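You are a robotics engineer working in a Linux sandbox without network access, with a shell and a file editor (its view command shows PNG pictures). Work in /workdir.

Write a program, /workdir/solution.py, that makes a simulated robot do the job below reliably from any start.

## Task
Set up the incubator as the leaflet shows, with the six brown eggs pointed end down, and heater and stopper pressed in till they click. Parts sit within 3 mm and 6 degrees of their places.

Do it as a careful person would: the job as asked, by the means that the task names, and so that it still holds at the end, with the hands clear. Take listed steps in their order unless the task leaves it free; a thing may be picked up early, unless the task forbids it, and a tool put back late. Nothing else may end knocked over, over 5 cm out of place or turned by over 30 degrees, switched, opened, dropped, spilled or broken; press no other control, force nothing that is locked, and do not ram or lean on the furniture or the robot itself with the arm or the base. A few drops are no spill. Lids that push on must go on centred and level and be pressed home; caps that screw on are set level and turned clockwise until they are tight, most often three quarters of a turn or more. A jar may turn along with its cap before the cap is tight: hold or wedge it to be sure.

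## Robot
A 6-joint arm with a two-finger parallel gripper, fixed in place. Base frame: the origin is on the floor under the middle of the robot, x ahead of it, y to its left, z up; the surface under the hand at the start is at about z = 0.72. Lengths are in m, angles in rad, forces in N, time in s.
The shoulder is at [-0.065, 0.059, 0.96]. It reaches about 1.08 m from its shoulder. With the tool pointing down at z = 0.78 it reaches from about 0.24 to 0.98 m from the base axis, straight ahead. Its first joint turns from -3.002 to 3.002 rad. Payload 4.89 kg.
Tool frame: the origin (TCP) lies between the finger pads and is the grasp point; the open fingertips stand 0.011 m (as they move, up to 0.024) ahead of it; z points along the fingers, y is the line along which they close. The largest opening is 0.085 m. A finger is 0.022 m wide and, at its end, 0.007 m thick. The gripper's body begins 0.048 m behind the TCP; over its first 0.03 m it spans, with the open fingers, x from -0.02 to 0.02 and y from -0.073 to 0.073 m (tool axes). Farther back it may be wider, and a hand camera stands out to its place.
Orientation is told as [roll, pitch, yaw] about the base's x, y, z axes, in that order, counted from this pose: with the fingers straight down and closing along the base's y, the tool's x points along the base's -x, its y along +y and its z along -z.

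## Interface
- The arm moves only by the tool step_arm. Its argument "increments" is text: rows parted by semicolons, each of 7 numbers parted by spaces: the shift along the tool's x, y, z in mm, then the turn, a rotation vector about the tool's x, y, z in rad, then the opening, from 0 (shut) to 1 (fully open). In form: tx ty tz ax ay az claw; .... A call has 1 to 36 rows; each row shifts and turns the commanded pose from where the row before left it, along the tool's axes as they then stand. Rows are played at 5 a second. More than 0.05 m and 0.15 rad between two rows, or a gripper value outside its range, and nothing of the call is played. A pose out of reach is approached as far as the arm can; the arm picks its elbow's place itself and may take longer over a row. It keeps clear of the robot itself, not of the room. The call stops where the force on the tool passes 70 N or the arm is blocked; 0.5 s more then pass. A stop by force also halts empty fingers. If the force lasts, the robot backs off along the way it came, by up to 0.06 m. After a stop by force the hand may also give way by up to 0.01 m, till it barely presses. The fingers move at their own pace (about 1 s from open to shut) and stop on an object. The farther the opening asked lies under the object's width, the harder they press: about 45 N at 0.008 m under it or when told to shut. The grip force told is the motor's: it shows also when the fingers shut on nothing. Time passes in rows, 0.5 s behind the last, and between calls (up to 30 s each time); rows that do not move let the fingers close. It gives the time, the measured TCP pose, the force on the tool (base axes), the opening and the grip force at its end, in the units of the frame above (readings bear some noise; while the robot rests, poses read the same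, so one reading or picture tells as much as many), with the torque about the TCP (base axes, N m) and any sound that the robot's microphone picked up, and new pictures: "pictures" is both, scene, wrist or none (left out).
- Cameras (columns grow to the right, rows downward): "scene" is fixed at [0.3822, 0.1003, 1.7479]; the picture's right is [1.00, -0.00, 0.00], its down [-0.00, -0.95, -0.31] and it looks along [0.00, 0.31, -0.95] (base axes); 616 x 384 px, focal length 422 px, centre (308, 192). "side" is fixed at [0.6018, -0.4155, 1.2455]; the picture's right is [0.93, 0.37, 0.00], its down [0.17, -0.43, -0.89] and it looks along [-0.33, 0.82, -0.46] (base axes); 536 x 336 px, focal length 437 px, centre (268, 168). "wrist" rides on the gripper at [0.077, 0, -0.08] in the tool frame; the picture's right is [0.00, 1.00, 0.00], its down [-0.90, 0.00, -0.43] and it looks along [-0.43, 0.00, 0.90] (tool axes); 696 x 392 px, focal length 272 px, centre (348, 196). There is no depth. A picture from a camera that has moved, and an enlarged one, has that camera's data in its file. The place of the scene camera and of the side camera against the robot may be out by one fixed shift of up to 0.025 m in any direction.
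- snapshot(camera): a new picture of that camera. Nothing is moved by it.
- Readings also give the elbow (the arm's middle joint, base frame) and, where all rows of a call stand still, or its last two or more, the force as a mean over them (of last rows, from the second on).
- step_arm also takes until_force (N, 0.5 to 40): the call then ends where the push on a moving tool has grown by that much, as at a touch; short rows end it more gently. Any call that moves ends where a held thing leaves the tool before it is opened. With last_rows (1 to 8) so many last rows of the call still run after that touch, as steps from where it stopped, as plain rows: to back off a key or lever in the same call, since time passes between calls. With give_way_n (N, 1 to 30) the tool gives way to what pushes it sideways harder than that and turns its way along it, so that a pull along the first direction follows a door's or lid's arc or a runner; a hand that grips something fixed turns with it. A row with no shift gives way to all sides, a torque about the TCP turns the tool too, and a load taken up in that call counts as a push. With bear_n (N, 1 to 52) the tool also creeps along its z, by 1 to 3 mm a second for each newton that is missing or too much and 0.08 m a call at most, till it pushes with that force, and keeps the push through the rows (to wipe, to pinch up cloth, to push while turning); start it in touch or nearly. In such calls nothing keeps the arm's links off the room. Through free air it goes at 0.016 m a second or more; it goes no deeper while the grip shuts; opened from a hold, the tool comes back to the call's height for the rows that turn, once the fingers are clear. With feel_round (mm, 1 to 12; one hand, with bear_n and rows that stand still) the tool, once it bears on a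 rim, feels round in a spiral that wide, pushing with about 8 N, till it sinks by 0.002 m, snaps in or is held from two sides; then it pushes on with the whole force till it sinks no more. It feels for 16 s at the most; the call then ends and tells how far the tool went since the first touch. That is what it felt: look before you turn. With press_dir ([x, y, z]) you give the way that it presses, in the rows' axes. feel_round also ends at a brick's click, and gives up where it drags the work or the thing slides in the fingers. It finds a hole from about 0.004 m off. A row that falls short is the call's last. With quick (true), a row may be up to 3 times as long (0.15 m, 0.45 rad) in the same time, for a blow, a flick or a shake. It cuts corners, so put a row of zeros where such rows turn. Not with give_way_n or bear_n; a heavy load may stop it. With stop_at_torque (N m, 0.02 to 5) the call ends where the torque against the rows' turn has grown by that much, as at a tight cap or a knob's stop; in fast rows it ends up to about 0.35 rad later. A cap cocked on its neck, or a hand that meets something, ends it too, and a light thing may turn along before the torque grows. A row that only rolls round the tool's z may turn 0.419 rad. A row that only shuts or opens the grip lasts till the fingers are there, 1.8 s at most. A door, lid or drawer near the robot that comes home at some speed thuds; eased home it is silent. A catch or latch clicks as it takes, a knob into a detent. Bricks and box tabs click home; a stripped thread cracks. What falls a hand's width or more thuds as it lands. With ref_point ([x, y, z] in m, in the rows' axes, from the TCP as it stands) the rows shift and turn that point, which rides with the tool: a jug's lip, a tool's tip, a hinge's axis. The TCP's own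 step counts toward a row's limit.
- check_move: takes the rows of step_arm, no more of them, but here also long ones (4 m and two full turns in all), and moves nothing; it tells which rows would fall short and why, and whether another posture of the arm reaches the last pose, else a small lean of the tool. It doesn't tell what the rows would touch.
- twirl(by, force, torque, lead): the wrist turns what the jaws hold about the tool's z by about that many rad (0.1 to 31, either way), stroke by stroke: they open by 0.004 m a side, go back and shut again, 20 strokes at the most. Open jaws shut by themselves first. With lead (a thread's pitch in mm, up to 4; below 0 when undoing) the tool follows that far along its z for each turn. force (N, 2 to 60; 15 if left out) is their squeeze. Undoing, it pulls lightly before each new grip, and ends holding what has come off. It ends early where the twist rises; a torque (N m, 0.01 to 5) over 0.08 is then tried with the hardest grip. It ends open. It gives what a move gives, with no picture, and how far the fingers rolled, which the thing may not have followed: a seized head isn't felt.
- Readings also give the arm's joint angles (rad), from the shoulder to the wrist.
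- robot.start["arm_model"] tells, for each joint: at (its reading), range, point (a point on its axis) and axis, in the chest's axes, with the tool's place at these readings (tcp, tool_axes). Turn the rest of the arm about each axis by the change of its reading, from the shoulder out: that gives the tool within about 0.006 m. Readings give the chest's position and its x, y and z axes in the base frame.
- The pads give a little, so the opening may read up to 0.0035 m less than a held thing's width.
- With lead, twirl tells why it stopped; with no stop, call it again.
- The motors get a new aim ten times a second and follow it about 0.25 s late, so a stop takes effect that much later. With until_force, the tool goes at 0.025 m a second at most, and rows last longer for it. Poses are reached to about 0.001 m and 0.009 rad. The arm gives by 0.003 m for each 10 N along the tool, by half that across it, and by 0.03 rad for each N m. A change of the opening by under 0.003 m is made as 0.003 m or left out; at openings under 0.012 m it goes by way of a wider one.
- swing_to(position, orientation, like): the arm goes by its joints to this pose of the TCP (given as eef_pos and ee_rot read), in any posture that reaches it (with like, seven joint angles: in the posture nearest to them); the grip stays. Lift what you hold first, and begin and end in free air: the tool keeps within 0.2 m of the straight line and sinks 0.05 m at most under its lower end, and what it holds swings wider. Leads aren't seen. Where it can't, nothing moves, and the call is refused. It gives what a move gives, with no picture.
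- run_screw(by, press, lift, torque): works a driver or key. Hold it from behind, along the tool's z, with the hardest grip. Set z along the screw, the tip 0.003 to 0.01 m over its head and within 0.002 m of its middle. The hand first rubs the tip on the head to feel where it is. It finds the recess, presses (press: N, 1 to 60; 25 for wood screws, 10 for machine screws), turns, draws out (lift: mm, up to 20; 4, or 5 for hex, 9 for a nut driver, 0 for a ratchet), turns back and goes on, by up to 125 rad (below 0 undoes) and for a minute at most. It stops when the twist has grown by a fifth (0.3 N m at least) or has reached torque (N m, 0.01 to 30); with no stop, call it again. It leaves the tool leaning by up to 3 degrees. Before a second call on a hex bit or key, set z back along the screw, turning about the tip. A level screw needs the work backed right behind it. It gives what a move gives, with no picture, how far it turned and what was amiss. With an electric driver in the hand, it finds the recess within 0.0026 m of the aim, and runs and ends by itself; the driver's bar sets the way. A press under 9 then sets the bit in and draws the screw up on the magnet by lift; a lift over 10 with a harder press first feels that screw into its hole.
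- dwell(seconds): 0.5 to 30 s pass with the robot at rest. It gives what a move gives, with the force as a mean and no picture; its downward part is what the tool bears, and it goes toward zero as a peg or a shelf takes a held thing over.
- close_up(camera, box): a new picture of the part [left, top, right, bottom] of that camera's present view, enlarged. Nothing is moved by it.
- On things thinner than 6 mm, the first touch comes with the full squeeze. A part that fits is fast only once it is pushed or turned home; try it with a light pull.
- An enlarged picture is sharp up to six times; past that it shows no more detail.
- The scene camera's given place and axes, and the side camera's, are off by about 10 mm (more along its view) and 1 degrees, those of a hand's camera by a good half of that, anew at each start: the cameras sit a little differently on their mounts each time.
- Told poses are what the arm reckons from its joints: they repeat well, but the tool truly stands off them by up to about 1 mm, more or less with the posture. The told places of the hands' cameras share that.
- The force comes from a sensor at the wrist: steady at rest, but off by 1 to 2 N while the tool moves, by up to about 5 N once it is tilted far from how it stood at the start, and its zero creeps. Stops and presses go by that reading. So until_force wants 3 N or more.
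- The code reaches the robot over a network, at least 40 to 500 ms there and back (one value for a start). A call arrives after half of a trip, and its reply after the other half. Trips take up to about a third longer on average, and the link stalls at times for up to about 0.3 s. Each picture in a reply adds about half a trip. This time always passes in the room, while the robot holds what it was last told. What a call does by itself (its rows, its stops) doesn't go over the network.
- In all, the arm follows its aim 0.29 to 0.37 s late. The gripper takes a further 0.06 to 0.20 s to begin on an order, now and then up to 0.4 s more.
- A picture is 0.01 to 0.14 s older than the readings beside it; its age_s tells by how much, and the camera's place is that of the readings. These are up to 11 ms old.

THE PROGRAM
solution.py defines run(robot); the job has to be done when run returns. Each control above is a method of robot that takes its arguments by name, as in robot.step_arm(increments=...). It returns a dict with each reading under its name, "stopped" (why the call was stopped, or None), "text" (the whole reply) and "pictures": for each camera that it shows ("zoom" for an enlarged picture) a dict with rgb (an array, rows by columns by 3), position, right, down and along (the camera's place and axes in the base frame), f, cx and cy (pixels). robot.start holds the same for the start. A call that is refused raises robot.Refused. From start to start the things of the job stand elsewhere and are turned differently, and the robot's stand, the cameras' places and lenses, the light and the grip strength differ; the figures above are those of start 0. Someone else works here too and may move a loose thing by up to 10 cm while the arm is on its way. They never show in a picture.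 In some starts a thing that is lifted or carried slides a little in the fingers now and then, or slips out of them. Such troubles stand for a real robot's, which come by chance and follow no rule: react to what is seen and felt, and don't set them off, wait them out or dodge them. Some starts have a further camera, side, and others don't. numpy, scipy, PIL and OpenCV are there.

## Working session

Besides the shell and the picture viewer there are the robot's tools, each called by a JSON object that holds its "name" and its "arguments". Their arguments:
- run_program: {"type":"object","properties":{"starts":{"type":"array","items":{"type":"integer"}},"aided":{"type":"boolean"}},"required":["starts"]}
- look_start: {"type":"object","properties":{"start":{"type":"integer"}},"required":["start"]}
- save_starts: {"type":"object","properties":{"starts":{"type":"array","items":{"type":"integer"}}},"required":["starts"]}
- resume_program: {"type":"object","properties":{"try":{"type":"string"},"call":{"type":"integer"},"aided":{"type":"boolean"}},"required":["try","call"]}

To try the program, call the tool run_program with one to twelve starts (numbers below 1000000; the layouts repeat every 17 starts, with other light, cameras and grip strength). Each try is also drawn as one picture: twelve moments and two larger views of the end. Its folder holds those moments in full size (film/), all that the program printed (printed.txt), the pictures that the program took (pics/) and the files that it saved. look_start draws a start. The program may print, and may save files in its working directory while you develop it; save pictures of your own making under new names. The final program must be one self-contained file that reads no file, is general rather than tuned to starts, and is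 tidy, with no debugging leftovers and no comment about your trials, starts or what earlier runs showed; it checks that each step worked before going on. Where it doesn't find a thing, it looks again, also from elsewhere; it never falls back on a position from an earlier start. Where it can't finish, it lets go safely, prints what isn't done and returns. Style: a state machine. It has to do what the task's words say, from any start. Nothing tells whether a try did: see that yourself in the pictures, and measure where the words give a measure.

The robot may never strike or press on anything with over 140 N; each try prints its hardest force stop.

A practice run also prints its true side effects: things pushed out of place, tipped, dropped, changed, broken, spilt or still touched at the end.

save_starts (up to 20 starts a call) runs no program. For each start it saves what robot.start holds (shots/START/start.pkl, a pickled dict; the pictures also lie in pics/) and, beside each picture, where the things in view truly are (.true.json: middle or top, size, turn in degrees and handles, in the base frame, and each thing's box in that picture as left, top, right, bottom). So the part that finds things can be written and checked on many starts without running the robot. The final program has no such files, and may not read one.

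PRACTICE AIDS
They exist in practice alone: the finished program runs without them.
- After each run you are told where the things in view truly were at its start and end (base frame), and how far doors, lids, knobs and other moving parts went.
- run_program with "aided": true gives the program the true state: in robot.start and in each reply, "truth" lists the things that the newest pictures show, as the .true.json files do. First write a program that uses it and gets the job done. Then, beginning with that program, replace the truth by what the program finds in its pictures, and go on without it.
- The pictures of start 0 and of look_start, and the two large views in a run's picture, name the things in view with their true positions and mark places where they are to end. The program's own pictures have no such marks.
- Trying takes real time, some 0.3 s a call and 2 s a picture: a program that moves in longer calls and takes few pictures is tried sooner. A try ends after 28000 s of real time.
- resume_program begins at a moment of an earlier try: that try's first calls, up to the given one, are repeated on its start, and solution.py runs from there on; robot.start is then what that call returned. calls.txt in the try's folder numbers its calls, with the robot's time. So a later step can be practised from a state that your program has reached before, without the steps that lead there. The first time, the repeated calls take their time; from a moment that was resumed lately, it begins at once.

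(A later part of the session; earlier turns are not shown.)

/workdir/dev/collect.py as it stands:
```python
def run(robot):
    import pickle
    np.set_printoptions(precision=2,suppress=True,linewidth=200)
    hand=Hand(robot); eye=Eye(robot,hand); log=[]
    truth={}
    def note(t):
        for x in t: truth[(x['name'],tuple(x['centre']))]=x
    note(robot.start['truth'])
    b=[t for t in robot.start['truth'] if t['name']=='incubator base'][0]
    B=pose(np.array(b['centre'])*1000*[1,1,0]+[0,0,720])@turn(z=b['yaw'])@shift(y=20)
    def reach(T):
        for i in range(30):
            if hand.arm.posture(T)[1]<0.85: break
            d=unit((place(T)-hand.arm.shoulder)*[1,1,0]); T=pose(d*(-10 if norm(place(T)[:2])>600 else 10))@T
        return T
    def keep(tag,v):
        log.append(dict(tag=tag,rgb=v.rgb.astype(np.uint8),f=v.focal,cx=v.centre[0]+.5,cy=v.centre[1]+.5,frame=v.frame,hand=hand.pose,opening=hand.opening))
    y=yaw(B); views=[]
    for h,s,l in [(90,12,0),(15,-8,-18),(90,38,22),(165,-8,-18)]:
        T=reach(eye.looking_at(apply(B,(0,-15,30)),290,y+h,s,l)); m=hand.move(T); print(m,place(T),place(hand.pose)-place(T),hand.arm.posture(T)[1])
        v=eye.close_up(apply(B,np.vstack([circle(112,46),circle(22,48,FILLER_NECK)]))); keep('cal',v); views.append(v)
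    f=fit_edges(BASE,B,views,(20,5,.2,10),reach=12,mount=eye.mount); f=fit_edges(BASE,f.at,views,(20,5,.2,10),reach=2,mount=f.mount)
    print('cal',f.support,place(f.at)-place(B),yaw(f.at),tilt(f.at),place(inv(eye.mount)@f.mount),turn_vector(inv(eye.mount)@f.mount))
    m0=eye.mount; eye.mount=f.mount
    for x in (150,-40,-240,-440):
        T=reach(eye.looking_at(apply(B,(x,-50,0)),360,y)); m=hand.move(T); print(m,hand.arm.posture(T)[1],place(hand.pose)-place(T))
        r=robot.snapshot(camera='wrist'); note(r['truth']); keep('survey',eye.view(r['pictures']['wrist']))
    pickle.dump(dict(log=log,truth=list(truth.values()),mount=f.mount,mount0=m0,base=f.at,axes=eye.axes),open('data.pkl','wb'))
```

View /workdir/m.png

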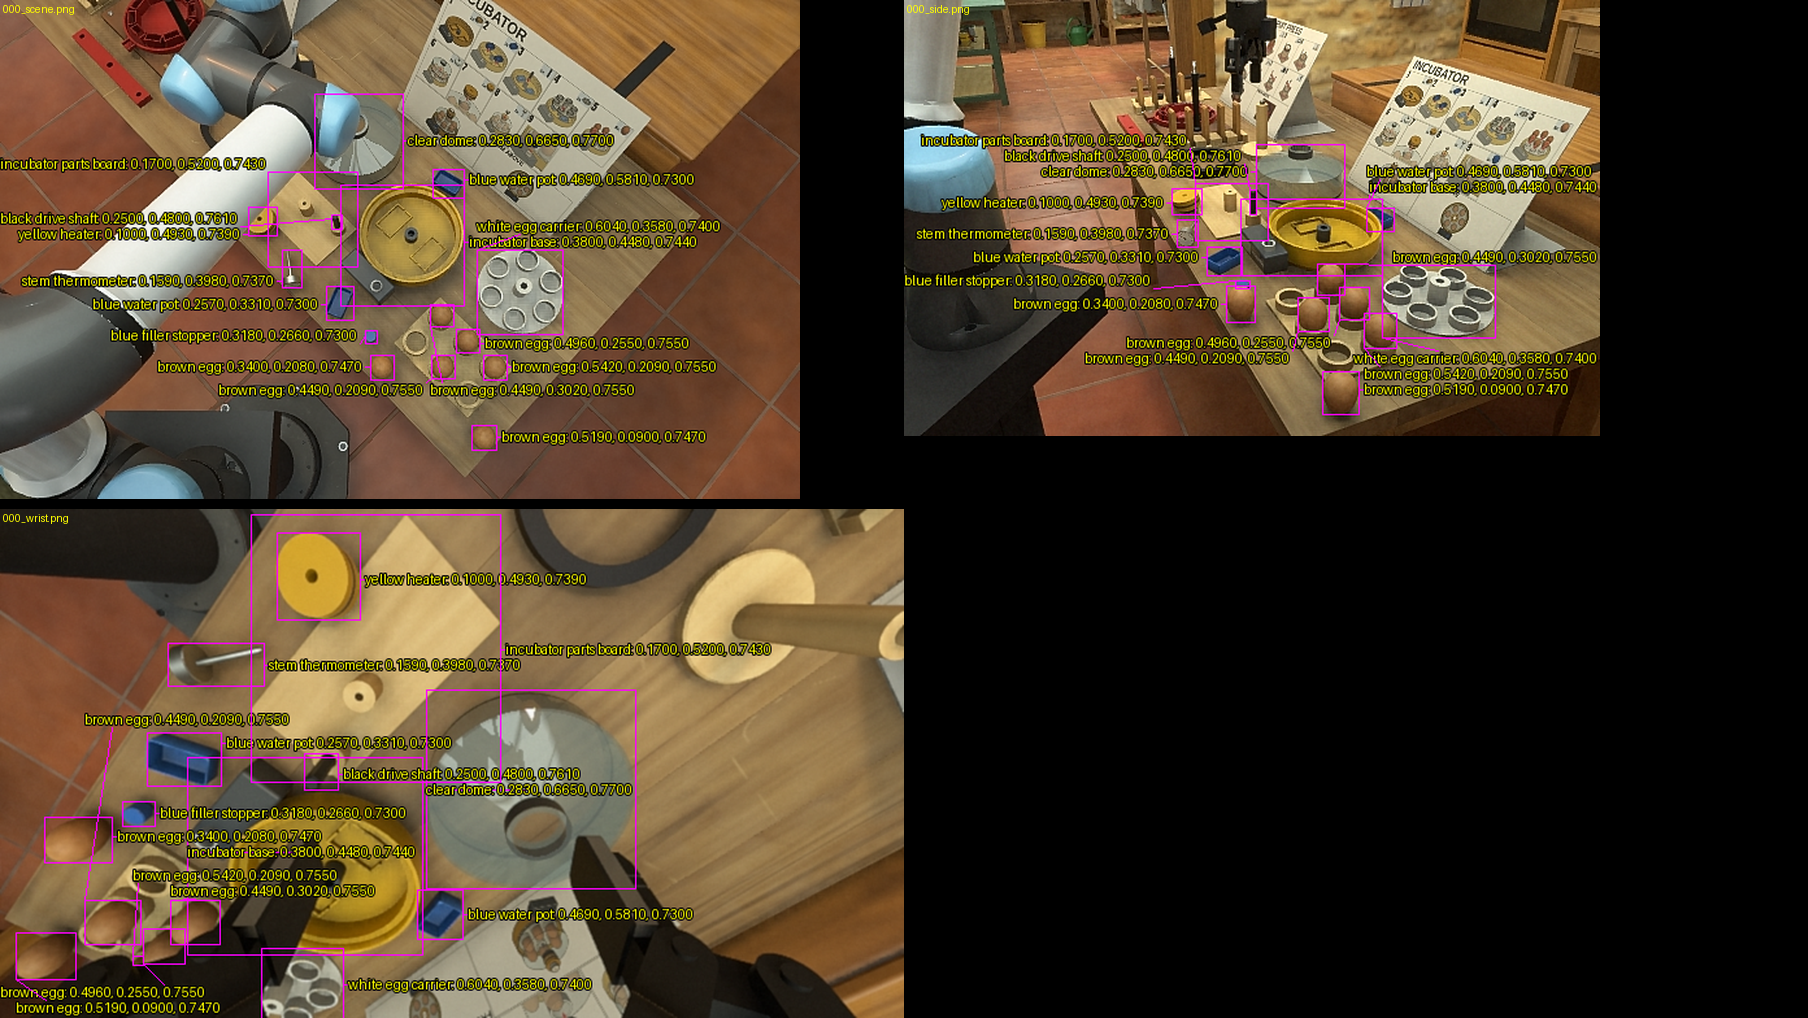

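```bash
cd /workdir && sed -i 's/; print(m,place(T),place(hand.pose)-place(T),hand.arm.posture(T)\[1\])/; print(m) if m is not Motion.ARRIVED else 0/; s/; print(m,hand.arm.posture(T)\[1\],place(hand.pose)-place(T))/; print(m) if m is not Motion.ARRIVED else 0/' dev/collect.py && cat src/[1-4]*.py dev/collect.py > solution.py && grep -n print dev/collect.py | cut -c1-200
```

```text
5:    np.set_printoptions(precision=2,suppress=True,linewidth=200)
22:        T=reach(eye.looking_at(apply(B,(0,-15,30)),290,y+h,s,l)); m=hand.move(T); print(m) if m is not Motion.ARRIVED else 0
25:    print('cal',f.support,place(f.at)-place(B),yaw(f.at),tilt(f.at),place(inv(eye.mount)@f.mount),turn_vector(inv(eye.mount)@f.mount))
28:        T=reach(eye.looking_at(apply(B,(x,-50,0)),360,y)); m=hand.move(T); print(m) if m is not Motion.ARRIVED else 0
```

{"name": "run_program", "arguments": {"starts": [0,1,2,3,4,5,7,8], "aided": true}}

```text
start 0: the program ran to its end; ended at 26 s after 16 calls; force stops 0; side effects: none; picture: runs/011_start0/film.png
truly, at the start (base frame, m): incubator base middle [0.38, 0.448, 0.744], turned -45.0 degrees; blue water pot middle [0.257, 0.331, 0.73], turned 159.0 degrees; blue water pot middle [0.469, 0.581, 0.73], turned -123.0 degrees; stem thermometer middle [0.159, 0.398, 0.737], turned 11.0 degrees; brown egg middle [0.34, 0.208, 0.747], turned 118.0 degrees; brown egg middle [0.449, 0.302, 0.755], turned -45.0 degrees; clear dome middle [0.283, 0.665, 0.77], turned -45.0 degrees; brown egg middle [0.496, 0.255, 0.755], turned -45.0 degrees; brown egg middle [0.519, 0.09, 0.747], turned 28.0 degrees; white egg carrier middle [0.604, 0.358, 0.74], turned -46.0 degrees; brown egg middle [0.542, 0.209, 0.755], turned -45.0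 degrees; black drive shaft middle [0.25, 0.48, 0.761], turned -45.0 degrees; brown egg middle [0.449, 0.209, 0.755], turned -45.0 degrees; yellow heater middle [0.1, 0.493, 0.739], turned -11.0 degrees; blue filler stopper middle [0.318, 0.266, 0.73], turned -126.0 degrees; incubator parts board middle [0.17, 0.52, 0.743], turned -45.0 degrees
truly, at the end (base frame, m): incubator base middle [0.38, 0.448, 0.744], turned -45.0 degrees; blue water pot middle [0.257, 0.331, 0.73], turned 159.0 degrees; blue water pot middle [0.469, 0.581, 0.73], turned -123.0 degrees; stem thermometer middle [0.159, 0.398, 0.737], turned 11.0 degrees; brown egg middle [0.34, 0.208, 0.747], turned 118.0 degrees; brown egg middle [0.449, 0.302, 0.755], turned -45.0 degrees; clear dome middle [0.283, 0.665, 0.77], turned -45.0 degrees; brown egg middle [0.496, 0.255, 0.755], turned -45.0 degrees; brown egg middle [0.519, 0.09, 0.747], turned 28.0 degrees; white egg carrier middle [0.604, 0.358, 0.74], turned -46.0 degrees; brown egg middle [0.542, 0.209, 0.755], turned -45.0 degrees; black drive shaft middle [0.25, 0.48, 0.761], turned -45.0 degrees; brown egg middle [0.449, 0.209, 0.755], turned -45.0 degrees; yellow heater middle [0.1, 0.493, 0.739], turned -11.0 degrees; blue filler stopper middle [0.318, 0.266, 0.73], turned -126.0 degrees; iron hoop middle [0.027, 0.716, 0.73], turned -45.0 degrees
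cal 0.9528894472361809 [-0.08 -0.38  0.21] -44.94404431565861 0.06809128963940168 [ 1.56  0.87 -4.55] [ 0.58  0.37 -0.15]

start 1: the program ran to its end; ended at 24 s after 16 calls; force stops 0; side effects: none; picture: runs/011_start1/film.png
truly, at the start (base frame, m): incubator base middle [0.556, 0.412, 0.744], turned -45.0 degrees; blue water pot middle [0.43, 0.293, 0.73], turned -177.0 degrees; blue water pot middle [0.496, 0.234, 0.73], turned -46.0 degrees; stem thermometer middle [0.305, 0.543, 0.743], turned -114.0 degrees; brown egg middle [0.512, 0.172, 0.747], turned -41.0 degrees; brown egg middle [0.626, 0.267, 0.755], turned -45.0 degrees; clear dome middle [0.464, 0.654, 0.77], turned 50.0 degrees; brown egg middle [0.672, 0.22, 0.755], turned -45.0 degrees; brown egg middle [0.652, 0.049, 0.747], turned -51.0 degrees; white egg carrier middle [0.802, 0.324, 0.74], turned -51.0 degrees; brown egg middle [0.747, 0.14, 0.747], turned 1.0 degrees; black drive shaft middle [0.426, 0.445, 0.761], turned -45.0 degrees; brown egg middle [0.572, 0.12, 0.74], turned -42.0 degrees; yellow heater middle [0.234, 0.48, 0.736], turned 115.0 degrees; blue filler stopper middle [0.338, 0.362, 0.73], turned 60.0 degrees; wooden egg stand middle [0.649, 0.197, 0.732], turned -45.0 degrees
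truly, at the end (base frame, m): incubator base middle [0.556, 0.412, 0.744], turned -45.0 degrees; blue water pot middle [0.43, 0.293, 0.73], turned -177.0 degrees; blue water pot middle [0.496, 0.234, 0.73], turned -46.0 degrees; stem thermometer middle [0.305, 0.543, 0.743], turned -114.0 degrees; brown egg middle [0.512, 0.172, 0.747], turned -41.0 degrees; brown egg middle [0.626, 0.267, 0.755], turned -45.0 degrees; clear dome middle [0.464, 0.654, 0.77], turned 50.0 degrees; brown egg middle [0.672, 0.22, 0.755], turned -45.0 degrees; brown egg middle [0.652, 0.049, 0.747], turned -51.0 degrees; white egg carrier middle [0.802, 0.324, 0.74], turned -51.0 degrees; brown egg middle [0.747, 0.14, 0.747], turned 1.0 degrees; black drive shaft middle [0.426, 0.445, 0.761], turned -45.0 degrees; brown egg middle [0.572, 0.12, 0.74], turned -42.0 degrees; yellow heater middle [0.234, 0.48, 0.736], turned 115.0 degrees; blue filler stopper middle [0.338, 0.362, 0.73], turned 60.0 degrees; iron hoop middle [0.204, 0.68, 0.73], turned -45.0 degrees
cal 0.9463044851547694 [ 0.06  0.55 -0.41] -45.05140755627512 0.15904888209846918 [ 0.8  -1.75  8.21] [ 0.46 -0.08  0.45]

start 2: the program ran to its end; ended at 23 s after 16 calls; force stops 0; side effects: none; picture: runs/011_start2/film.png
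truly, at the start (base frame, m): incubator base middle [0.45, 0.377, 0.744], turned -45.0 degrees; blue water pot middle [0.3, 0.291, 0.73], turned 45.0 degrees; blue water pot middle [0.357, 0.243, 0.73], turned 55.0 degrees; stem thermometer middle [0.168, 0.421, 0.737], turned -47.0 degrees; brown egg middle [0.473, 0.185, 0.755], turned -45.0 degrees; brown egg middle [0.52, 0.231, 0.755], turned -45.0 degrees; clear dome middle [0.347, 0.579, 0.77], turned -45.0 degrees; brown egg middle [0.566, 0.185, 0.755], turned -45.0 degrees; brown egg middle [0.584, 0.043, 0.747], turned 109.0 degrees; white egg carrier middle [0.698, 0.252, 0.74], turned -42.0 degrees; brown egg middle [0.613, 0.138, 0.755], turned -45.0 degrees; black drive shaft middle [0.32, 0.409, 0.761], turned -45.0 degrees; brown egg middle [0.451, 0.106, 0.747], turned 148.0 degrees; yellow heater middle [0.162, 0.541, 0.74], turned -146.0 degrees; blue filler stopper middle [0.051, 0.502, 0.73], turned -43.0 degrees; iron hoop middle [0.098, 0.645, 0.73], turned -45.0 degrees
truly, at the end (base frame, m): incubator base middle [0.45, 0.377, 0.744], turned -45.0 degrees; blue water pot middle [0.3, 0.291, 0.73], turned 45.0 degrees; blue water pot middle [0.357, 0.243, 0.73], turned 55.0 degrees; stem thermometer middle [0.168, 0.421, 0.737], turned -47.0 degrees; brown egg middle [0.473, 0.185, 0.755], turned -45.0 degrees; brown egg middle [0.52, 0.231, 0.755], turned -45.0 degrees; clear dome middle [0.347, 0.579, 0.77], turned -45.0 degrees; brown egg middle [0.566, 0.185, 0.755], turned -45.0 degrees; brown egg middle [0.584, 0.043, 0.747], turned 109.0 degrees; white egg carrier middle [0.698, 0.252, 0.74], turned -42.0 degrees; brown egg middle [0.613, 0.138, 0.755], turned -45.0 degrees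; black drive shaft middle [0.32, 0.409, 0.761], turned -45.0 degrees; brown egg middle [0.451, 0.106, 0.747], turned 148.0 degrees; yellow heater middle [0.162, 0.541, 0.74], turned -146.0 degrees; blue filler stopper middle [0.051, 0.502, 0.73], turned -43.0 degrees; iron hoop middle [0.098, 0.645, 0.73], turned -45.0 degrees
cal 0.9667093469910372 [-0.67  0.33 -0.33] -44.89459760067174 0.10235091942967008 [8.33 7.5  1.04] [-0.08  0.12 -0.03]

start 3: the program ran to its end; ended at 24 s after 16 calls; force stops 0; side effects: none; picture: runs/011_start3/film.png
truly, at the start (base frame, m): incubator base middle [0.438, 0.432, 0.744], turned -45.0 degrees; blue water pot middle [0.247, 0.371, 0.73], turned -124.0 degrees; blue water pot middle [0.375, 0.25, 0.73], turned -47.0 degrees; stem thermometer middle [0.206, 0.553, 0.743], turned -130.0 degrees; brown egg middle [0.482, 0.255, 0.755], turned -45.0 degrees; brown egg middle [0.528, 0.302, 0.755], turned -45.0 degrees; clear dome middle [0.348, 0.666, 0.77], turned -47.0 degrees; brown egg middle [0.575, 0.256, 0.755], turned -45.0 degrees; brown egg middle [0.551, 0.092, 0.747], turned 45.0 degrees; white egg carrier middle [0.68, 0.358, 0.74], turned -33.0 degrees; brown egg middle [0.622, 0.209, 0.755], turned -45.0 degrees; black drive shaft middle [0.32, 0.48, 0.761], turned -45.0 degrees; brown egg middle [0.529, 0.209, 0.755], turned -45.0 degrees; yellow heater middle [0.095, 0.505, 0.736], turned 63.0 degrees; blue filler stopper middle [0.235, 0.455, 0.736], turned -159.0 degrees; incubator parts board middle [0.24, 0.52, 0.743], turned -45.0 degrees
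truly, at the end (base frame, m): incubator base middle [0.438, 0.432, 0.744], turned -45.0 degrees; blue water pot middle [0.247, 0.371, 0.73], turned -124.0 degrees; blue water pot middle [0.375, 0.25, 0.73], turned -47.0 degrees; stem thermometer middle [0.206, 0.553, 0.743], turned -130.0 degrees; brown egg middle [0.482, 0.255, 0.755], turned -45.0 degrees; brown egg middle [0.528, 0.302, 0.755], turned -45.0 degrees; clear dome middle [0.348, 0.666, 0.77], turned -47.0 degrees; brown egg middle [0.575, 0.256, 0.755], turned -45.0 degrees; brown egg middle [0.551, 0.092, 0.747], turned 45.0 degrees; white egg carrier middle [0.68, 0.358, 0.74], turned -33.0 degrees; brown egg middle [0.622, 0.209, 0.755], turned -45.0 degrees; black drive shaft middle [0.32, 0.48, 0.761], turned -45.0 degrees; brown egg middle [0.529, 0.209, 0.755], turned -45.0 degrees; yellow heater middle [0.095, 0.505, 0.736], turned 63.0 degrees; blue filler stopper middle [0.235, 0.455, 0.736], turned -159.0 degrees; iron hoop middle [0.097, 0.716, 0.73], turned -45.0 degrees
cal 0.9350405996252342 [ 0.28 -0.62 -0.09] -44.94664630039672 0.1488143217069291 [-1.32 -3.84 -8.63] [0.33 0.48 0.26]

start 4: the program ran to its end; ended at 30 s after 16 calls; force stops 0; side effects: none; picture: runs/011_start4/film.png
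truly, at the start (base frame, m): incubator base middle [0.521, 0.448, 0.744], turned -45.0 degrees; blue water pot middle [0.348, 0.35, 0.73], turned 47.0 degrees; blue water pot middle [0.432, 0.302, 0.73], turned -50.0 degrees; stem thermometer middle [0.289, 0.503, 0.743], turned -143.0 degrees; brown egg middle [0.501, 0.182, 0.747], turned -70.0 degrees; brown egg middle [0.59, 0.302, 0.755], turned -45.0 degrees; clear dome middle [0.412, 0.655, 0.77], turned -45.0 degrees; brown egg middle [0.637, 0.255, 0.755], turned -45.0 degrees; brown egg middle [0.636, 0.091, 0.747], turned 49.0 degrees; white egg carrier middle [0.739, 0.357, 0.74], turned -45.0 degrees; brown egg middle [0.789, 0.226, 0.747], turned -159.0 degrees; black drive shaft middle [0.391, 0.48, 0.761], turned -45.0 degrees; brown egg middle [0.573, 0.128, 0.747], turned -158.0 degrees; yellow heater middle [0.255, 0.588, 0.742], turned 90.0 degrees; blue filler stopper middle [0.193, 0.511, 0.73], turned 24.0 degrees; wooden egg stand middle [0.614, 0.232, 0.732], turned -45.0 degrees
truly, at the end (base frame, m): incubator base middle [0.521, 0.448, 0.744], turned -45.0 degrees; blue water pot middle [0.348, 0.35, 0.73], turned 47.0 degrees; blue water pot middle [0.432, 0.302, 0.73], turned -50.0 degrees; stem thermometer middle [0.289, 0.503, 0.743], turned -143.0 degrees; brown egg middle [0.501, 0.182, 0.747], turned -70.0 degrees; brown egg middle [0.59, 0.302, 0.755], turned -45.0 degrees; clear dome middle [0.412, 0.655, 0.77], turned -45.0 degrees; brown egg middle [0.637, 0.255, 0.755], turned -45.0 degrees; brown egg middle [0.636, 0.091, 0.747], turned 49.0 degrees; white egg carrier middle [0.739, 0.357, 0.74], turned -45.0 degrees; brown egg middle [0.789, 0.226, 0.747], turned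 -159.0 degrees; black drive shaft middle [0.391, 0.48, 0.761], turned -45.0 degrees; brown egg middle [0.573, 0.128, 0.747], turned -158.0 degrees; yellow heater middle [0.255, 0.588, 0.742], turned 90.0 degrees; blue filler stopper middle [0.193, 0.511, 0.73], turned 24.0 degrees; iron hoop middle [0.168, 0.716, 0.73], turned -45.0 degrees
cal 0.9562182741116751 [-0.79  0.38 -0.47] -44.978357344758 0.04090158529222129 [-6.1   0.07  7.09] [-0.21  0.54 -0.38]

start 5: the program ran to its end; ended at 28 s after 16 calls; force stops 0; side effects: none; picture: runs/011_start5/film.png
truly, at the start (base frame, m): incubator base middle [0.556, 0.483, 0.744], turned -45.0 degrees; blue water pot middle [0.418, 0.378, 0.73], turned 43.0 degrees; blue water pot middle [0.482, 0.289, 0.73], turned 123.0 degrees; stem thermometer middle [0.352, 0.604, 0.743], turned -37.0 degrees; brown egg middle [0.533, 0.247, 0.747], turned -31.0 degrees; brown egg middle [0.626, 0.337, 0.755], turned -45.0 degrees; clear dome middle [0.459, 0.724, 0.77], turned -38.0 degrees; brown egg middle [0.672, 0.291, 0.755], turned -45.0 degrees; brown egg middle [0.69, 0.126, 0.747], turned 11.0 degrees; white egg carrier middle [0.82, 0.391, 0.74], turned -43.0 degrees; brown egg middle [0.783, 0.235, 0.747], turned -125.0 degrees; black drive shaft middle [0.426, 0.515, 0.761], turned -45.0 degrees; brown egg middle [0.626, 0.244, 0.755], turned -45.0 degrees; yellow heater middle [0.292, 0.511, 0.739], turned 119.0 degrees; blue filler stopper middle [0.208, 0.576, 0.73], turned 98.0 degrees; oak stave middle [0.088, 0.815, 0.778], turned 45.0 degrees
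truly, at the end (base frame, m): incubator base middle [0.556, 0.483, 0.744], turned -45.0 degrees; blue water pot middle [0.418, 0.378, 0.73], turned 43.0 degrees; blue water pot middle [0.482, 0.289, 0.73], turned 123.0 degrees; stem thermometer middle [0.352, 0.604, 0.743], turned -37.0 degrees; brown egg middle [0.533, 0.247, 0.747], turned -31.0 degrees; brown egg middle [0.626, 0.337, 0.755], turned -45.0 degrees; clear dome middle [0.459, 0.724, 0.77], turned -38.0 degrees; brown egg middle [0.672, 0.291, 0.755], turned -45.0 degrees; brown egg middle [0.69, 0.126, 0.747], turned 11.0 degrees; white egg carrier middle [0.82, 0.391, 0.74], turned -43.0 degrees; brown egg middle [0.783, 0.235, 0.747], turned -125.0 degrees; black drive shaft middle [0.426, 0.515, 0.761], turned -45.0 degrees; brown egg middle [0.626, 0.244, 0.755], turned -45.0 degrees; yellow heater middle [0.292, 0.511, 0.739], turned 119.0 degrees; blue filler stopper middle [0.208, 0.576, 0.73], turned 98.0 degrees; iron hoop middle [0.204, 0.751, 0.73], turned -45.0 degrees
cal 0.9745385105028644 [ 0.26  0.18 -0.23] -44.95825487106895 0.1824762234820909 [-0.63  0.46 10.14] [-0.2  -0.01  0.04]

start 7: the program ran to its end; ended at 26 s after 16 calls; force stops 0; side effects: none; picture: runs/011_start7/film.png
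truly, at the start (base frame, m): incubator base middle [0.415, 0.483, 0.744], turned -45.0 degrees; blue water pot middle [0.268, 0.376, 0.73], turned 42.0 degrees; blue water pot middle [0.337, 0.339, 0.73], turned 48.0 degrees; stem thermometer middle [0.108, 0.499, 0.737], turned 123.0 degrees; brown egg middle [0.438, 0.291, 0.755], turned -45.0 degrees; brown egg middle [0.484, 0.337, 0.755], turned -45.0 degrees; clear dome middle [0.321, 0.722, 0.77], turned -53.0 degrees; brown egg middle [0.531, 0.291, 0.755], turned -45.0 degrees; brown egg middle [0.46, 0.169, 0.747], turned -159.0 degrees; white egg carrier middle [0.655, 0.382, 0.74], turned -25.0 degrees; brown egg middle [0.615, 0.183, 0.747], turned 33.0 degrees; black drive shaft middle [0.29, 0.53, 0.761], turned -46.0 degrees; brown egg middle [0.484, 0.244, 0.755], turned -45.0 degrees; yellow heater middle [0.2, 0.617, 0.742], turned -160.0 degrees; blue filler stopper middle [0.142, 0.546, 0.731], turned -109.0 degrees; iron hoop middle [0.062, 0.751, 0.73], turned -45.0 degrees
truly, at the end (base frame, m): incubator base middle [0.415, 0.483, 0.744], turned -45.0 degrees; blue water pot middle [0.268, 0.376, 0.73], turned 42.0 degrees; blue water pot middle [0.337, 0.339, 0.73], turned 48.0 degrees; stem thermometer middle [0.108, 0.499, 0.737], turned 123.0 degrees; brown egg middle [0.438, 0.291, 0.755], turned -45.0 degrees; brown egg middle [0.484, 0.337, 0.755], turned -45.0 degrees; clear dome middle [0.321, 0.722, 0.77], turned -53.0 degrees; brown egg middle [0.531, 0.291, 0.755], turned -45.0 degrees; brown egg middle [0.46, 0.169, 0.747], turned -159.0 degrees; white egg carrier middle [0.655, 0.382, 0.74], turned -25.0 degrees; brown egg middle [0.615, 0.183, 0.747], turned 33.0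 degrees; black drive shaft middle [0.29, 0.53, 0.761], turned -46.0 degrees; brown egg middle [0.484, 0.244, 0.755], turned -45.0 degrees; yellow heater middle [0.2, 0.617, 0.742], turned -160.0 degrees; blue filler stopper middle [0.142, 0.546, 0.731], turned -109.0 degrees; iron hoop middle [0.062, 0.751, 0.73], turned -45.0 degrees
cal 0.9759797724399494 [ 0.48 -0.34  0.34] -44.93306958156124 0.09131159208625929 [ 6.34 -0.66  4.81] [ 0.03 -0.26 -0.16]

start 8: the program ran to its end; ended at 27 s after 16 calls; force stops 0; side effects: none; picture: runs/011_start8/film.png
truly, at the start (base frame, m): incubator base middle [0.553, 0.472, 0.744], turned -45.0 degrees; blue water pot middle [0.39, 0.379, 0.73], turned 11.0 degrees; blue water pot middle [0.452, 0.33, 0.73], turned -59.0 degrees; stem thermometer middle [0.34, 0.437, 0.731], turned -77.0 degrees; brown egg middle [0.502, 0.268, 0.747], turned 127.0 degrees; brown egg middle [0.627, 0.646, 0.747], turned -57.0 degrees; clear dome middle [0.444, 0.708, 0.77], turned -41.0 degrees; brown egg middle [0.672, 0.291, 0.755], turned -45.0 degrees; brown egg middle [0.721, 0.17, 0.747], turned 138.0 degrees; white egg carrier middle [0.776, 0.405, 0.74], turned -47.0 degrees; brown egg middle [0.761, 0.211, 0.747], turned 47.0 degrees; black drive shaft middle [0.426, 0.516, 0.761], turned -45.0 degrees; brown egg middle [0.553, 0.207, 0.747], turned -26.0 degrees; yellow heater middle [0.241, 0.534, 0.736], turned 60.0 degrees; blue filler stopper middle [0.38, 0.477, 0.736], turned -45.0 degrees; wooden egg stand middle [0.649, 0.267, 0.732], turned -45.0 degrees
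truly, at the end (base frame, m): incubator base middle [0.553, 0.472, 0.744], turned -45.0 degrees; blue water pot middle [0.39, 0.379, 0.73], turned 11.0 degrees; blue water pot middle [0.452, 0.33, 0.73], turned -59.0 degrees; stem thermometer middle [0.34, 0.437, 0.731], turned -77.0 degrees; brown egg middle [0.502, 0.268, 0.747], turned 127.0 degrees; brown egg middle [0.627, 0.646, 0.747], turned -57.0 degrees; clear dome middle [0.444, 0.708, 0.77], turned -41.0 degrees; brown egg middle [0.672, 0.291, 0.755], turned -45.0 degrees; brown egg middle [0.721, 0.17, 0.747], turned 138.0 degrees; white egg carrier middle [0.776, 0.405, 0.74], turned -47.0 degrees; brown egg middle [0.761, 0.211, 0.747], turned 47.0 degrees; black drive shaft middle [0.426, 0.516, 0.761], turned -45.0 degrees; brown egg middle [0.553, 0.207, 0.747], turned -26.0 degrees; yellow heater middle [0.241, 0.534, 0.736], turned 60.0 degrees; blue filler stopper middle [0.38, 0.477, 0.736], turned -45.0 degrees; iron hoop middle [0.204, 0.751, 0.73], turned -45.0 degrees
cal 0.9685534591194969 [ 0.41 -0.38 -0.69] -45.27248486080966 0.07112472723466169 [ 3.81 -1.4  -0.43] [ 0.24 -0.13  0.09]
```

{"name": "run_program", "arguments": {"starts": [9,10,11,12,13,14,15,16], "aided": true}}

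```text
start 9: the program ran to its end; ended at 26 s after 16 calls; force stops 0; side effects: none; picture: runs/012_start9/film.png
truly, at the start (base frame, m): incubator base middle [0.592, 0.448, 0.744], turned -45.0 degrees; blue water pot middle [0.431, 0.353, 0.73], turned 46.0 degrees; blue water pot middle [0.5, 0.31, 0.73], turned 34.0 degrees; stem thermometer middle [0.421, 0.462, 0.743], turned 37.0 degrees; brown egg middle [0.539, 0.226, 0.747], turned -166.0 degrees; brown egg middle [0.661, 0.302, 0.755], turned -45.0 degrees; clear dome middle [0.497, 0.655, 0.77], turned -46.0 degrees; brown egg middle [0.708, 0.255, 0.755], turned -45.0 degrees; brown egg middle [0.684, 0.087, 0.747], turned -54.0 degrees; white egg carrier middle [0.815, 0.358, 0.74], turned -45.0 degrees; brown egg middle [0.831, 0.189, 0.747], turned -127.0 degrees; black drive shaft middle [0.462, 0.48, 0.761], turned -45.0 degrees; brown egg middle [0.617, 0.151, 0.747], turned -88.0 degrees; yellow heater middle [0.264, 0.504, 0.736], turned -44.0 degrees; blue filler stopper middle [0.352, 0.453, 0.731], turned 132.0 degrees; incubator parts board middle [0.382, 0.521, 0.743], turned -45.0 degrees
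truly, at the end (base frame, m): incubator base middle [0.592, 0.448, 0.744], turned -45.0 degrees; blue water pot middle [0.431, 0.353, 0.73], turned 46.0 degrees; blue water pot middle [0.5, 0.31, 0.73], turned 34.0 degrees; stem thermometer middle [0.421, 0.462, 0.743], turned 37.0 degrees; brown egg middle [0.539, 0.226, 0.747], turned -166.0 degrees; brown egg middle [0.661, 0.302, 0.755], turned -45.0 degrees; clear dome middle [0.497, 0.655, 0.77], turned -46.0 degrees; brown egg middle [0.708, 0.255, 0.755], turned -45.0 degrees; brown egg middle [0.684, 0.087, 0.747], turned -54.0 degrees; white egg carrier middle [0.815, 0.358, 0.74], turned -45.0 degrees; brown egg middle [0.831, 0.189, 0.747], turned -127.0 degrees; black drive shaft middle [0.462, 0.48, 0.761], turned -45.0 degrees; brown egg middle [0.617, 0.151, 0.747], turned -88.0 degrees; yellow heater middle [0.264, 0.504, 0.736], turned -44.0 degrees; blue filler stopper middle [0.352, 0.453, 0.731], turned 132.0 degrees; iron hoop middle [0.239, 0.716, 0.73], turned -45.0 degrees
cal 0.9670050761421319 [-0.44 -0.73 -0.61] -45.05019428204352 0.16273669638509752 [-4.77  3.42  7.23] [ 0.29 -0.46  0.63]

start 10: the program ran to its end; ended at 25 s after 16 calls; force stops 0; side effects: none; picture: runs/012_start10/film.png
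truly, at the start (base frame, m): incubator base middle [0.459, 0.45, 0.744], turned -45.0 degrees; blue water pot middle [0.303, 0.336, 0.73], turned 39.0 degrees; blue water pot middle [0.398, 0.274, 0.73], turned -53.0 degrees; stem thermometer middle [0.151, 0.482, 0.737], turned 18.0 degrees; brown egg middle [0.473, 0.255, 0.755], turned -45.0 degrees; brown egg middle [0.52, 0.302, 0.755], turned -45.0 degrees; clear dome middle [0.364, 0.669, 0.77], turned -40.0 degrees; brown egg middle [0.566, 0.255, 0.755], turned -45.0 degrees; brown egg middle [0.59, 0.104, 0.747], turned -136.0 degrees; white egg carrier middle [0.656, 0.354, 0.74], turned -41.0 degrees; brown egg middle [0.648, 0.156, 0.747], turned 87.0 degrees; black drive shaft middle [0.32, 0.48, 0.761], turned -45.0 degrees; brown egg middle [0.438, 0.162, 0.747], turned 12.0 degrees; yellow heater middle [0.192, 0.622, 0.742], turned 71.0 degrees; blue filler stopper middle [0.274, 0.441, 0.736], turned -45.0 degrees; incubator parts board middle [0.24, 0.52, 0.743], turned -45.0 degrees
truly, at the end (base frame, m): incubator base middle [0.459, 0.45, 0.744], turned -45.0 degrees; blue water pot middle [0.303, 0.336, 0.73], turned 39.0 degrees; blue water pot middle [0.398, 0.274, 0.73], turned -53.0 degrees; stem thermometer middle [0.151, 0.482, 0.737], turned 18.0 degrees; brown egg middle [0.473, 0.255, 0.755], turned -45.0 degrees; brown egg middle [0.52, 0.302, 0.755], turned -45.0 degrees; clear dome middle [0.364, 0.669, 0.77], turned -40.0 degrees; brown egg middle [0.566, 0.255, 0.755], turned -45.0 degrees; brown egg middle [0.59, 0.104, 0.747], turned -136.0 degrees; white egg carrier middle [0.656, 0.354, 0.74], turned -41.0 degrees; brown egg middle [0.648, 0.156, 0.747], turned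 87.0 degrees; black drive shaft middle [0.32, 0.48, 0.761], turned -45.0 degrees; brown egg middle [0.438, 0.162, 0.747], turned 12.0 degrees; yellow heater middle [0.192, 0.622, 0.742], turned 71.0 degrees; blue filler stopper middle [0.274, 0.441, 0.736], turned -45.0 degrees; iron hoop middle [0.097, 0.716, 0.73], turned -45.0 degrees
cal 0.9866412213740458 [-0.26 -0.72 -0.25] -44.797948537134026 0.1558447014700248 [4.54 1.67 4.83] [-0.31 -0.39 -0.65]

start 11: the program ran to its end; ended at 24 s after 16 calls; force stops 0; side effects: none; picture: runs/012_start11/film.png
truly, at the start (base frame, m): incubator base middle [0.486, 0.412, 0.744], turned -45.0 degrees; blue water pot middle [0.567, 0.56, 0.73], turned 54.0 degrees; blue water pot middle [0.371, 0.278, 0.73], turned 40.0 degrees; stem thermometer middle [0.269, 0.346, 0.737], turned 176.0 degrees; brown egg middle [0.454, 0.165, 0.747], turned 60.0 degrees; brown egg middle [0.555, 0.267, 0.755], turned -45.0 degrees; clear dome middle [0.393, 0.624, 0.77], turned -50.0 degrees; brown egg middle [0.602, 0.22, 0.755], turned -45.0 degrees; brown egg middle [0.585, 0.059, 0.747], turned -25.0 degrees; white egg carrier middle [0.715, 0.322, 0.74], turned -46.0 degrees; brown egg middle [0.73, 0.155, 0.747], turned 128.0 degrees; black drive shaft middle [0.356, 0.445, 0.761], turned -45.0 degrees; brown egg middle [0.555, 0.173, 0.755], turned -45.0 degrees; yellow heater middle [0.238, 0.465, 0.742], turned 41.0 degrees; blue filler stopper middle [0.131, 0.476, 0.73], turned 7.0 degrees; incubator parts board middle [0.276, 0.485, 0.743], turned -45.0 degrees
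truly, at the end (base frame, m): incubator base middle [0.486, 0.412, 0.744], turned -45.0 degrees; blue water pot middle [0.567, 0.56, 0.73], turned 54.0 degrees; blue water pot middle [0.371, 0.278, 0.73], turned 40.0 degrees; stem thermometer middle [0.269, 0.346, 0.737], turned 176.0 degrees; brown egg middle [0.454, 0.165, 0.747], turned 60.0 degrees; brown egg middle [0.555, 0.267, 0.755], turned -45.0 degrees; clear dome middle [0.393, 0.624, 0.77], turned -50.0 degrees; brown egg middle [0.602, 0.22, 0.755], turned -45.0 degrees; brown egg middle [0.585, 0.059, 0.747], turned -25.0 degrees; white egg carrier middle [0.715, 0.322, 0.74], turned -46.0 degrees; brown egg middle [0.73, 0.155, 0.747], turned 128.0 degrees; black drive shaft middle [0.356, 0.445, 0.761], turned -45.0 degrees; brown egg middle [0.555, 0.173, 0.755], turned -45.0 degrees; yellow heater middle [0.238, 0.465, 0.742], turned 41.0 degrees; blue filler stopper middle [0.131, 0.476, 0.73], turned 7.0 degrees; iron hoop middle [0.133, 0.68, 0.73], turned -45.0 degrees
cal 0.9646910466582598 [-0.19 -0.03  0.34] -45.0522292455116 0.1068772336105358 [-4.54  4.77 -8.92] [ 0.11  0.08 -0.41]

start 12: the program ran to its end; ended at 24 s after 16 calls; force stops 0; side effects: none; picture: runs/012_start12/film.png
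truly, at the start (base frame, m): incubator base middle [0.38, 0.448, 0.744], turned -45.0 degrees; blue water pot middle [0.255, 0.33, 0.73], turned -22.0 degrees; blue water pot middle [0.331, 0.212, 0.73], turned -119.0 degrees; stem thermometer middle [0.094, 0.52, 0.737], turned -58.0 degrees; brown egg middle [0.402, 0.255, 0.755], turned -45.0 degrees; brown egg middle [0.449, 0.302, 0.755], turned -45.0 degrees; clear dome middle [0.277, 0.68, 0.77], turned -44.0 degrees; brown egg middle [0.496, 0.255, 0.755], turned -45.0 degrees; brown egg middle [0.518, 0.084, 0.747], turned 126.0 degrees; white egg carrier middle [0.581, 0.359, 0.74], turned -41.0 degrees; brown egg middle [0.542, 0.209, 0.755], turned -45.0 degrees; black drive shaft middle [0.238, 0.512, 0.761], turned -39.0 degrees; brown egg middle [0.423, 0.122, 0.747], turned 65.0 degrees; yellow heater middle [0.128, 0.6, 0.742], turned 141.0 degrees; blue filler stopper middle [0.097, 0.45, 0.73], turned 25.0 degrees; wooden egg stand middle [0.472, 0.232, 0.732], turned -45.0 degrees
truly, at the end (base frame, m): incubator base middle [0.38, 0.448, 0.744], turned -45.0 degrees; blue water pot middle [0.255, 0.33, 0.73], turned -22.0 degrees; blue water pot middle [0.331, 0.212, 0.73], turned -119.0 degrees; stem thermometer middle [0.094, 0.52, 0.737], turned -58.0 degrees; brown egg middle [0.402, 0.255, 0.755], turned -45.0 degrees; brown egg middle [0.449, 0.302, 0.755], turned -45.0 degrees; clear dome middle [0.277, 0.68, 0.77], turned -44.0 degrees; brown egg middle [0.496, 0.255, 0.755], turned -45.0 degrees; brown egg middle [0.518, 0.084, 0.747], turned 126.0 degrees; white egg carrier middle [0.581, 0.359, 0.74], turned -41.0 degrees; brown egg middle [0.542, 0.209, 0.755], turned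 -45.0 degrees; black drive shaft middle [0.238, 0.512, 0.761], turned -39.0 degrees; brown egg middle [0.423, 0.122, 0.747], turned 65.0 degrees; yellow heater middle [0.128, 0.6, 0.742], turned 141.0 degrees; blue filler stopper middle [0.097, 0.45, 0.73], turned 25.0 degrees; iron hoop middle [0.027, 0.716, 0.73], turned -45.0 degrees
cal 0.9702907711757269 [ 0.62 -0.45 -0.2 ] -44.919274484927 0.13177179299377464 [-2.37 -0.23  3.84] [0.16 0.19 0.23]

start 13: the program ran to its end; ended at 31 s after 16 calls; force stops 0; side effects: none; picture: runs/012_start13/film.png
truly, at the start (base frame, m): incubator base middle [0.556, 0.483, 0.744], turned -45.0 degrees; blue water pot middle [0.416, 0.391, 0.73], turned 41.0 degrees; blue water pot middle [0.459, 0.33, 0.73], turned 40.0 degrees; stem thermometer middle [0.331, 0.44, 0.737], turned -163.0 degrees; brown egg middle [0.507, 0.269, 0.747], turned -17.0 degrees; brown egg middle [0.626, 0.337, 0.755], turned -45.0 degrees; clear dome middle [0.452, 0.695, 0.77], turned -50.0 degrees; brown egg middle [0.672, 0.291, 0.755], turned -45.0 degrees; brown egg middle [0.736, 0.169, 0.747], turned -74.0 degrees; white egg carrier middle [0.779, 0.388, 0.74], turned -50.0 degrees; brown egg middle [0.719, 0.244, 0.755], turned -45.0 degrees; black drive shaft middle [0.426, 0.515, 0.761], turned -45.0 degrees; brown egg middle [0.563, 0.225, 0.747], turned 5.0 degrees; yellow heater middle [0.317, 0.578, 0.742], turned 23.0 degrees; blue filler stopper middle [0.221, 0.564, 0.73], turned -1.0 degrees; incubator parts board middle [0.346, 0.556, 0.743], turned -45.0 degrees
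truly, at the end (base frame, m): incubator base middle [0.556, 0.483, 0.744], turned -45.0 degrees; blue water pot middle [0.416, 0.391, 0.73], turned 41.0 degrees; blue water pot middle [0.459, 0.33, 0.73], turned 40.0 degrees; stem thermometer middle [0.331, 0.44, 0.737], turned -163.0 degrees; brown egg middle [0.507, 0.269, 0.747], turned -17.0 degrees; brown egg middle [0.626, 0.337, 0.755], turned -45.0 degrees; clear dome middle [0.452, 0.695, 0.77], turned -50.0 degrees; brown egg middle [0.672, 0.291, 0.755], turned -45.0 degrees; brown egg middle [0.736, 0.169, 0.747], turned -74.0 degrees; white egg carrier middle [0.779, 0.388, 0.74], turned -50.0 degrees; brown egg middle [0.719, 0.244, 0.755], turned -45.0 degrees; black drive shaft middle [0.426, 0.515, 0.761], turned -45.0 degrees; brown egg middle [0.563, 0.225, 0.747], turned 5.0 degrees; yellow heater middle [0.317, 0.578, 0.742], turned 23.0 degrees; blue filler stopper middle [0.221, 0.564, 0.73], turned -1.0 degrees; iron hoop middle [0.204, 0.751, 0.73], turned -45.0 degrees
cal 0.8968553459119497 [ 0.78  1.25 -0.41] -44.95224551162462 0.07369894752199163 [-3.86  1.44 -7.54] [-0.18 -0.14 -0.08]

start 14: the program ran to its end; ended at 28 s after 16 calls; force stops 0; side effects: none; picture: runs/012_start14/film.png
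truly, at the start (base frame, m): incubator base middle [0.415, 0.483, 0.744], turned -45.0 degrees; blue water pot middle [0.157, 0.459, 0.73], turned 58.0 degrees; blue water pot middle [0.341, 0.301, 0.73], turned -75.0 degrees; stem thermometer middle [0.089, 0.538, 0.737], turned -144.0 degrees; brown egg middle [0.429, 0.202, 0.747], turned -131.0 degrees; brown egg middle [0.484, 0.337, 0.755], turned -45.0 degrees; clear dome middle [0.321, 0.703, 0.77], turned -48.0 degrees; brown egg middle [0.531, 0.291, 0.755], turned -45.0 degrees; brown egg middle [0.492, 0.151, 0.747], turned -74.0 degrees; white egg carrier middle [0.634, 0.396, 0.74], turned -43.0 degrees; brown egg middle [0.614, 0.202, 0.747], turned 147.0 degrees; black drive shaft middle [0.285, 0.516, 0.761], turned -45.0 degrees; brown egg middle [0.484, 0.244, 0.755], turned -45.0 degrees; yellow heater middle [0.182, 0.583, 0.742], turned 3.0 degrees; blue filler stopper middle [0.26, 0.39, 0.73], turned -95.0 degrees; wooden egg stand middle [0.508, 0.267, 0.732], turned -45.0 degrees
truly, at the end (base frame, m): incubator base middle [0.415, 0.483, 0.744], turned -45.0 degrees; blue water pot middle [0.157, 0.459, 0.73], turned 58.0 degrees; blue water pot middle [0.341, 0.301, 0.73], turned -75.0 degrees; stem thermometer middle [0.089, 0.538, 0.737], turned -144.0 degrees; brown egg middle [0.429, 0.202, 0.747], turned -131.0 degrees; brown egg middle [0.484, 0.337, 0.755], turned -45.0 degrees; clear dome middle [0.321, 0.703, 0.77], turned -48.0 degrees; brown egg middle [0.531, 0.291, 0.755], turned -45.0 degrees; brown egg middle [0.492, 0.151, 0.747], turned -74.0 degrees; white egg carrier middle [0.634, 0.396, 0.74], turned -43.0 degrees; brown egg middle [0.614, 0.202, 0.747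], turned 147.0 degrees; black drive shaft middle [0.285, 0.516, 0.761], turned -45.0 degrees; brown egg middle [0.484, 0.244, 0.755], turned -45.0 degrees; yellow heater middle [0.182, 0.583, 0.742], turned 3.0 degrees; blue filler stopper middle [0.26, 0.39, 0.73], turned -95.0 degrees; iron hoop middle [0.062, 0.751, 0.73], turned -45.0 degrees
cal 0.28681177976952626 [ 1.22 -2.09  4.43] -51.43765031187797 0.19747584329938933 [10.79  5.34 -3.12] [-1.   -2.95  5.94]

start 15: the program ran to its end; ended at 28 s after 16 calls; force stops 0; side effects: none; picture: runs/012_start15/film.png
truly, at the start (base frame, m): incubator base middle [0.415, 0.554, 0.744], turned -45.0 degrees; blue water pot middle [0.217, 0.47, 0.73], turned -122.0 degrees; blue water pot middle [0.308, 0.434, 0.73], turned 37.0 degrees; stem thermometer middle [0.562, 0.649, 0.737], turned 48.0 degrees; brown egg middle [0.368, 0.337, 0.747], turned -22.0 degrees; brown egg middle [0.484, 0.408, 0.755], turned -45.0 degrees; clear dome middle [0.325, 0.783, 0.77], turned -45.0 degrees; brown egg middle [0.531, 0.361, 0.755], turned -45.0 degrees; brown egg middle [0.499, 0.201, 0.747], turned 166.0 degrees; white egg carrier middle [0.648, 0.45, 0.74], turned -40.0 degrees; brown egg middle [0.628, 0.266, 0.747], turned 6.0 degrees; black drive shaft middle [0.285, 0.586, 0.761], turned -45.0 degrees; brown egg middle [0.424, 0.281, 0.747], turned -84.0 degrees; yellow heater middle [0.185, 0.605, 0.742], turned -121.0 degrees; blue filler stopper middle [0.227, 0.653, 0.736], turned 20.0 degrees; wooden egg stand middle [0.508, 0.338, 0.732], turned -45.0 degrees
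truly, at the end (base frame, m): incubator base middle [0.415, 0.554, 0.744], turned -45.0 degrees; blue water pot middle [0.217, 0.47, 0.73], turned -122.0 degrees; blue water pot middle [0.308, 0.434, 0.73], turned 37.0 degrees; stem thermometer middle [0.562, 0.649, 0.737], turned 48.0 degrees; brown egg middle [0.368, 0.337, 0.747], turned -22.0 degrees; brown egg middle [0.484, 0.408, 0.755], turned -45.0 degrees; clear dome middle [0.325, 0.783, 0.77], turned -45.0 degrees; brown egg middle [0.531, 0.361, 0.755], turned -45.0 degrees; brown egg middle [0.499, 0.201, 0.747], turned 166.0 degrees; white egg carrier middle [0.648, 0.45, 0.74], turned -40.0 degrees; brown egg middle [0.628, 0.266, 0.747], turned 6.0 degrees; black drive shaft middle [0.285, 0.586, 0.761], turned -45.0 degrees; brown egg middle [0.424, 0.281, 0.747], turned -84.0 degrees; yellow heater middle [0.185, 0.605, 0.742], turned -121.0 degrees; blue filler stopper middle [0.227, 0.653, 0.736], turned 20.0 degrees; iron hoop middle [0.062, 0.822, 0.73], turned -45.0 degrees
cal 0.9581749049429658 [-0.01 -0.54 -0.41] -44.842185620452355 0.11708476410123518 [-9.44  6.23  0.76] [ 0.26 -0.39  0.56]

start 16: the program ran to its end; ended at 30 s after 16 calls; force stops 0; side effects: none; picture: runs/012_start16/film.png
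truly, at the start (base frame, m): incubator base middle [0.423, 0.484, 0.744], turned -45.0 degrees; blue water pot middle [0.266, 0.394, 0.73], turned 43.0 degrees; blue water pot middle [0.322, 0.34, 0.73], turned 42.0 degrees; stem thermometer middle [0.19, 0.448, 0.737], turned -174.0 degrees; brown egg middle [0.384, 0.25, 0.747], turned 39.0 degrees; brown egg middle [0.484, 0.337, 0.755], turned -45.0 degrees; clear dome middle [0.335, 0.706, 0.77], turned -50.0 degrees; brown egg middle [0.531, 0.291, 0.755], turned -45.0 degrees; brown egg middle [0.535, 0.103, 0.747], turned 38.0 degrees; white egg carrier middle [0.656, 0.389, 0.74], turned -61.0 degrees; brown egg middle [0.578, 0.244, 0.755], turned -45.0 degrees; black drive shaft middle [0.284, 0.517, 0.761], turned -48.0 degrees; brown egg middle [0.484, 0.244, 0.755], turned -45.0 degrees; yellow heater middle [0.133, 0.539, 0.739], turned 122.0 degrees; blue filler stopper middle [0.112, 0.602, 0.736], turned 11.0 degrees; incubator parts board middle [0.207, 0.562, 0.743], turned -48.0 degrees
truly, at the end (base frame, m): incubator base middle [0.423, 0.484, 0.744], turned -45.0 degrees; blue water pot middle [0.266, 0.394, 0.73], turned 43.0 degrees; blue water pot middle [0.322, 0.34, 0.73], turned 42.0 degrees; stem thermometer middle [0.19, 0.448, 0.737], turned -174.0 degrees; brown egg middle [0.384, 0.25, 0.747], turned 39.0 degrees; brown egg middle [0.484, 0.337, 0.755], turned -45.0 degrees; clear dome middle [0.335, 0.706, 0.77], turned -50.0 degrees; brown egg middle [0.531, 0.291, 0.755], turned -45.0 degrees; brown egg middle [0.535, 0.103, 0.747], turned 38.0 degrees; white egg carrier middle [0.656, 0.389, 0.74], turned -61.0 degrees; brown egg middle [0.578, 0.244, 0.755], turned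 -45.0 degrees; black drive shaft middle [0.284, 0.517, 0.761], turned -48.0 degrees; brown egg middle [0.484, 0.244, 0.755], turned -45.0 degrees; yellow heater middle [0.133, 0.539, 0.739], turned 122.0 degrees; blue filler stopper middle [0.112, 0.602, 0.736], turned 11.0 degrees; iron hoop middle [0.062, 0.751, 0.73], turned -45.0 degrees
cal 0.9749357326478149 [ 0.07 -0.7  -0.82] -45.150921031297024 0.13386746177660455 [-3.54  2.99  9.25] [-0.19 -0.09  0.61]
```

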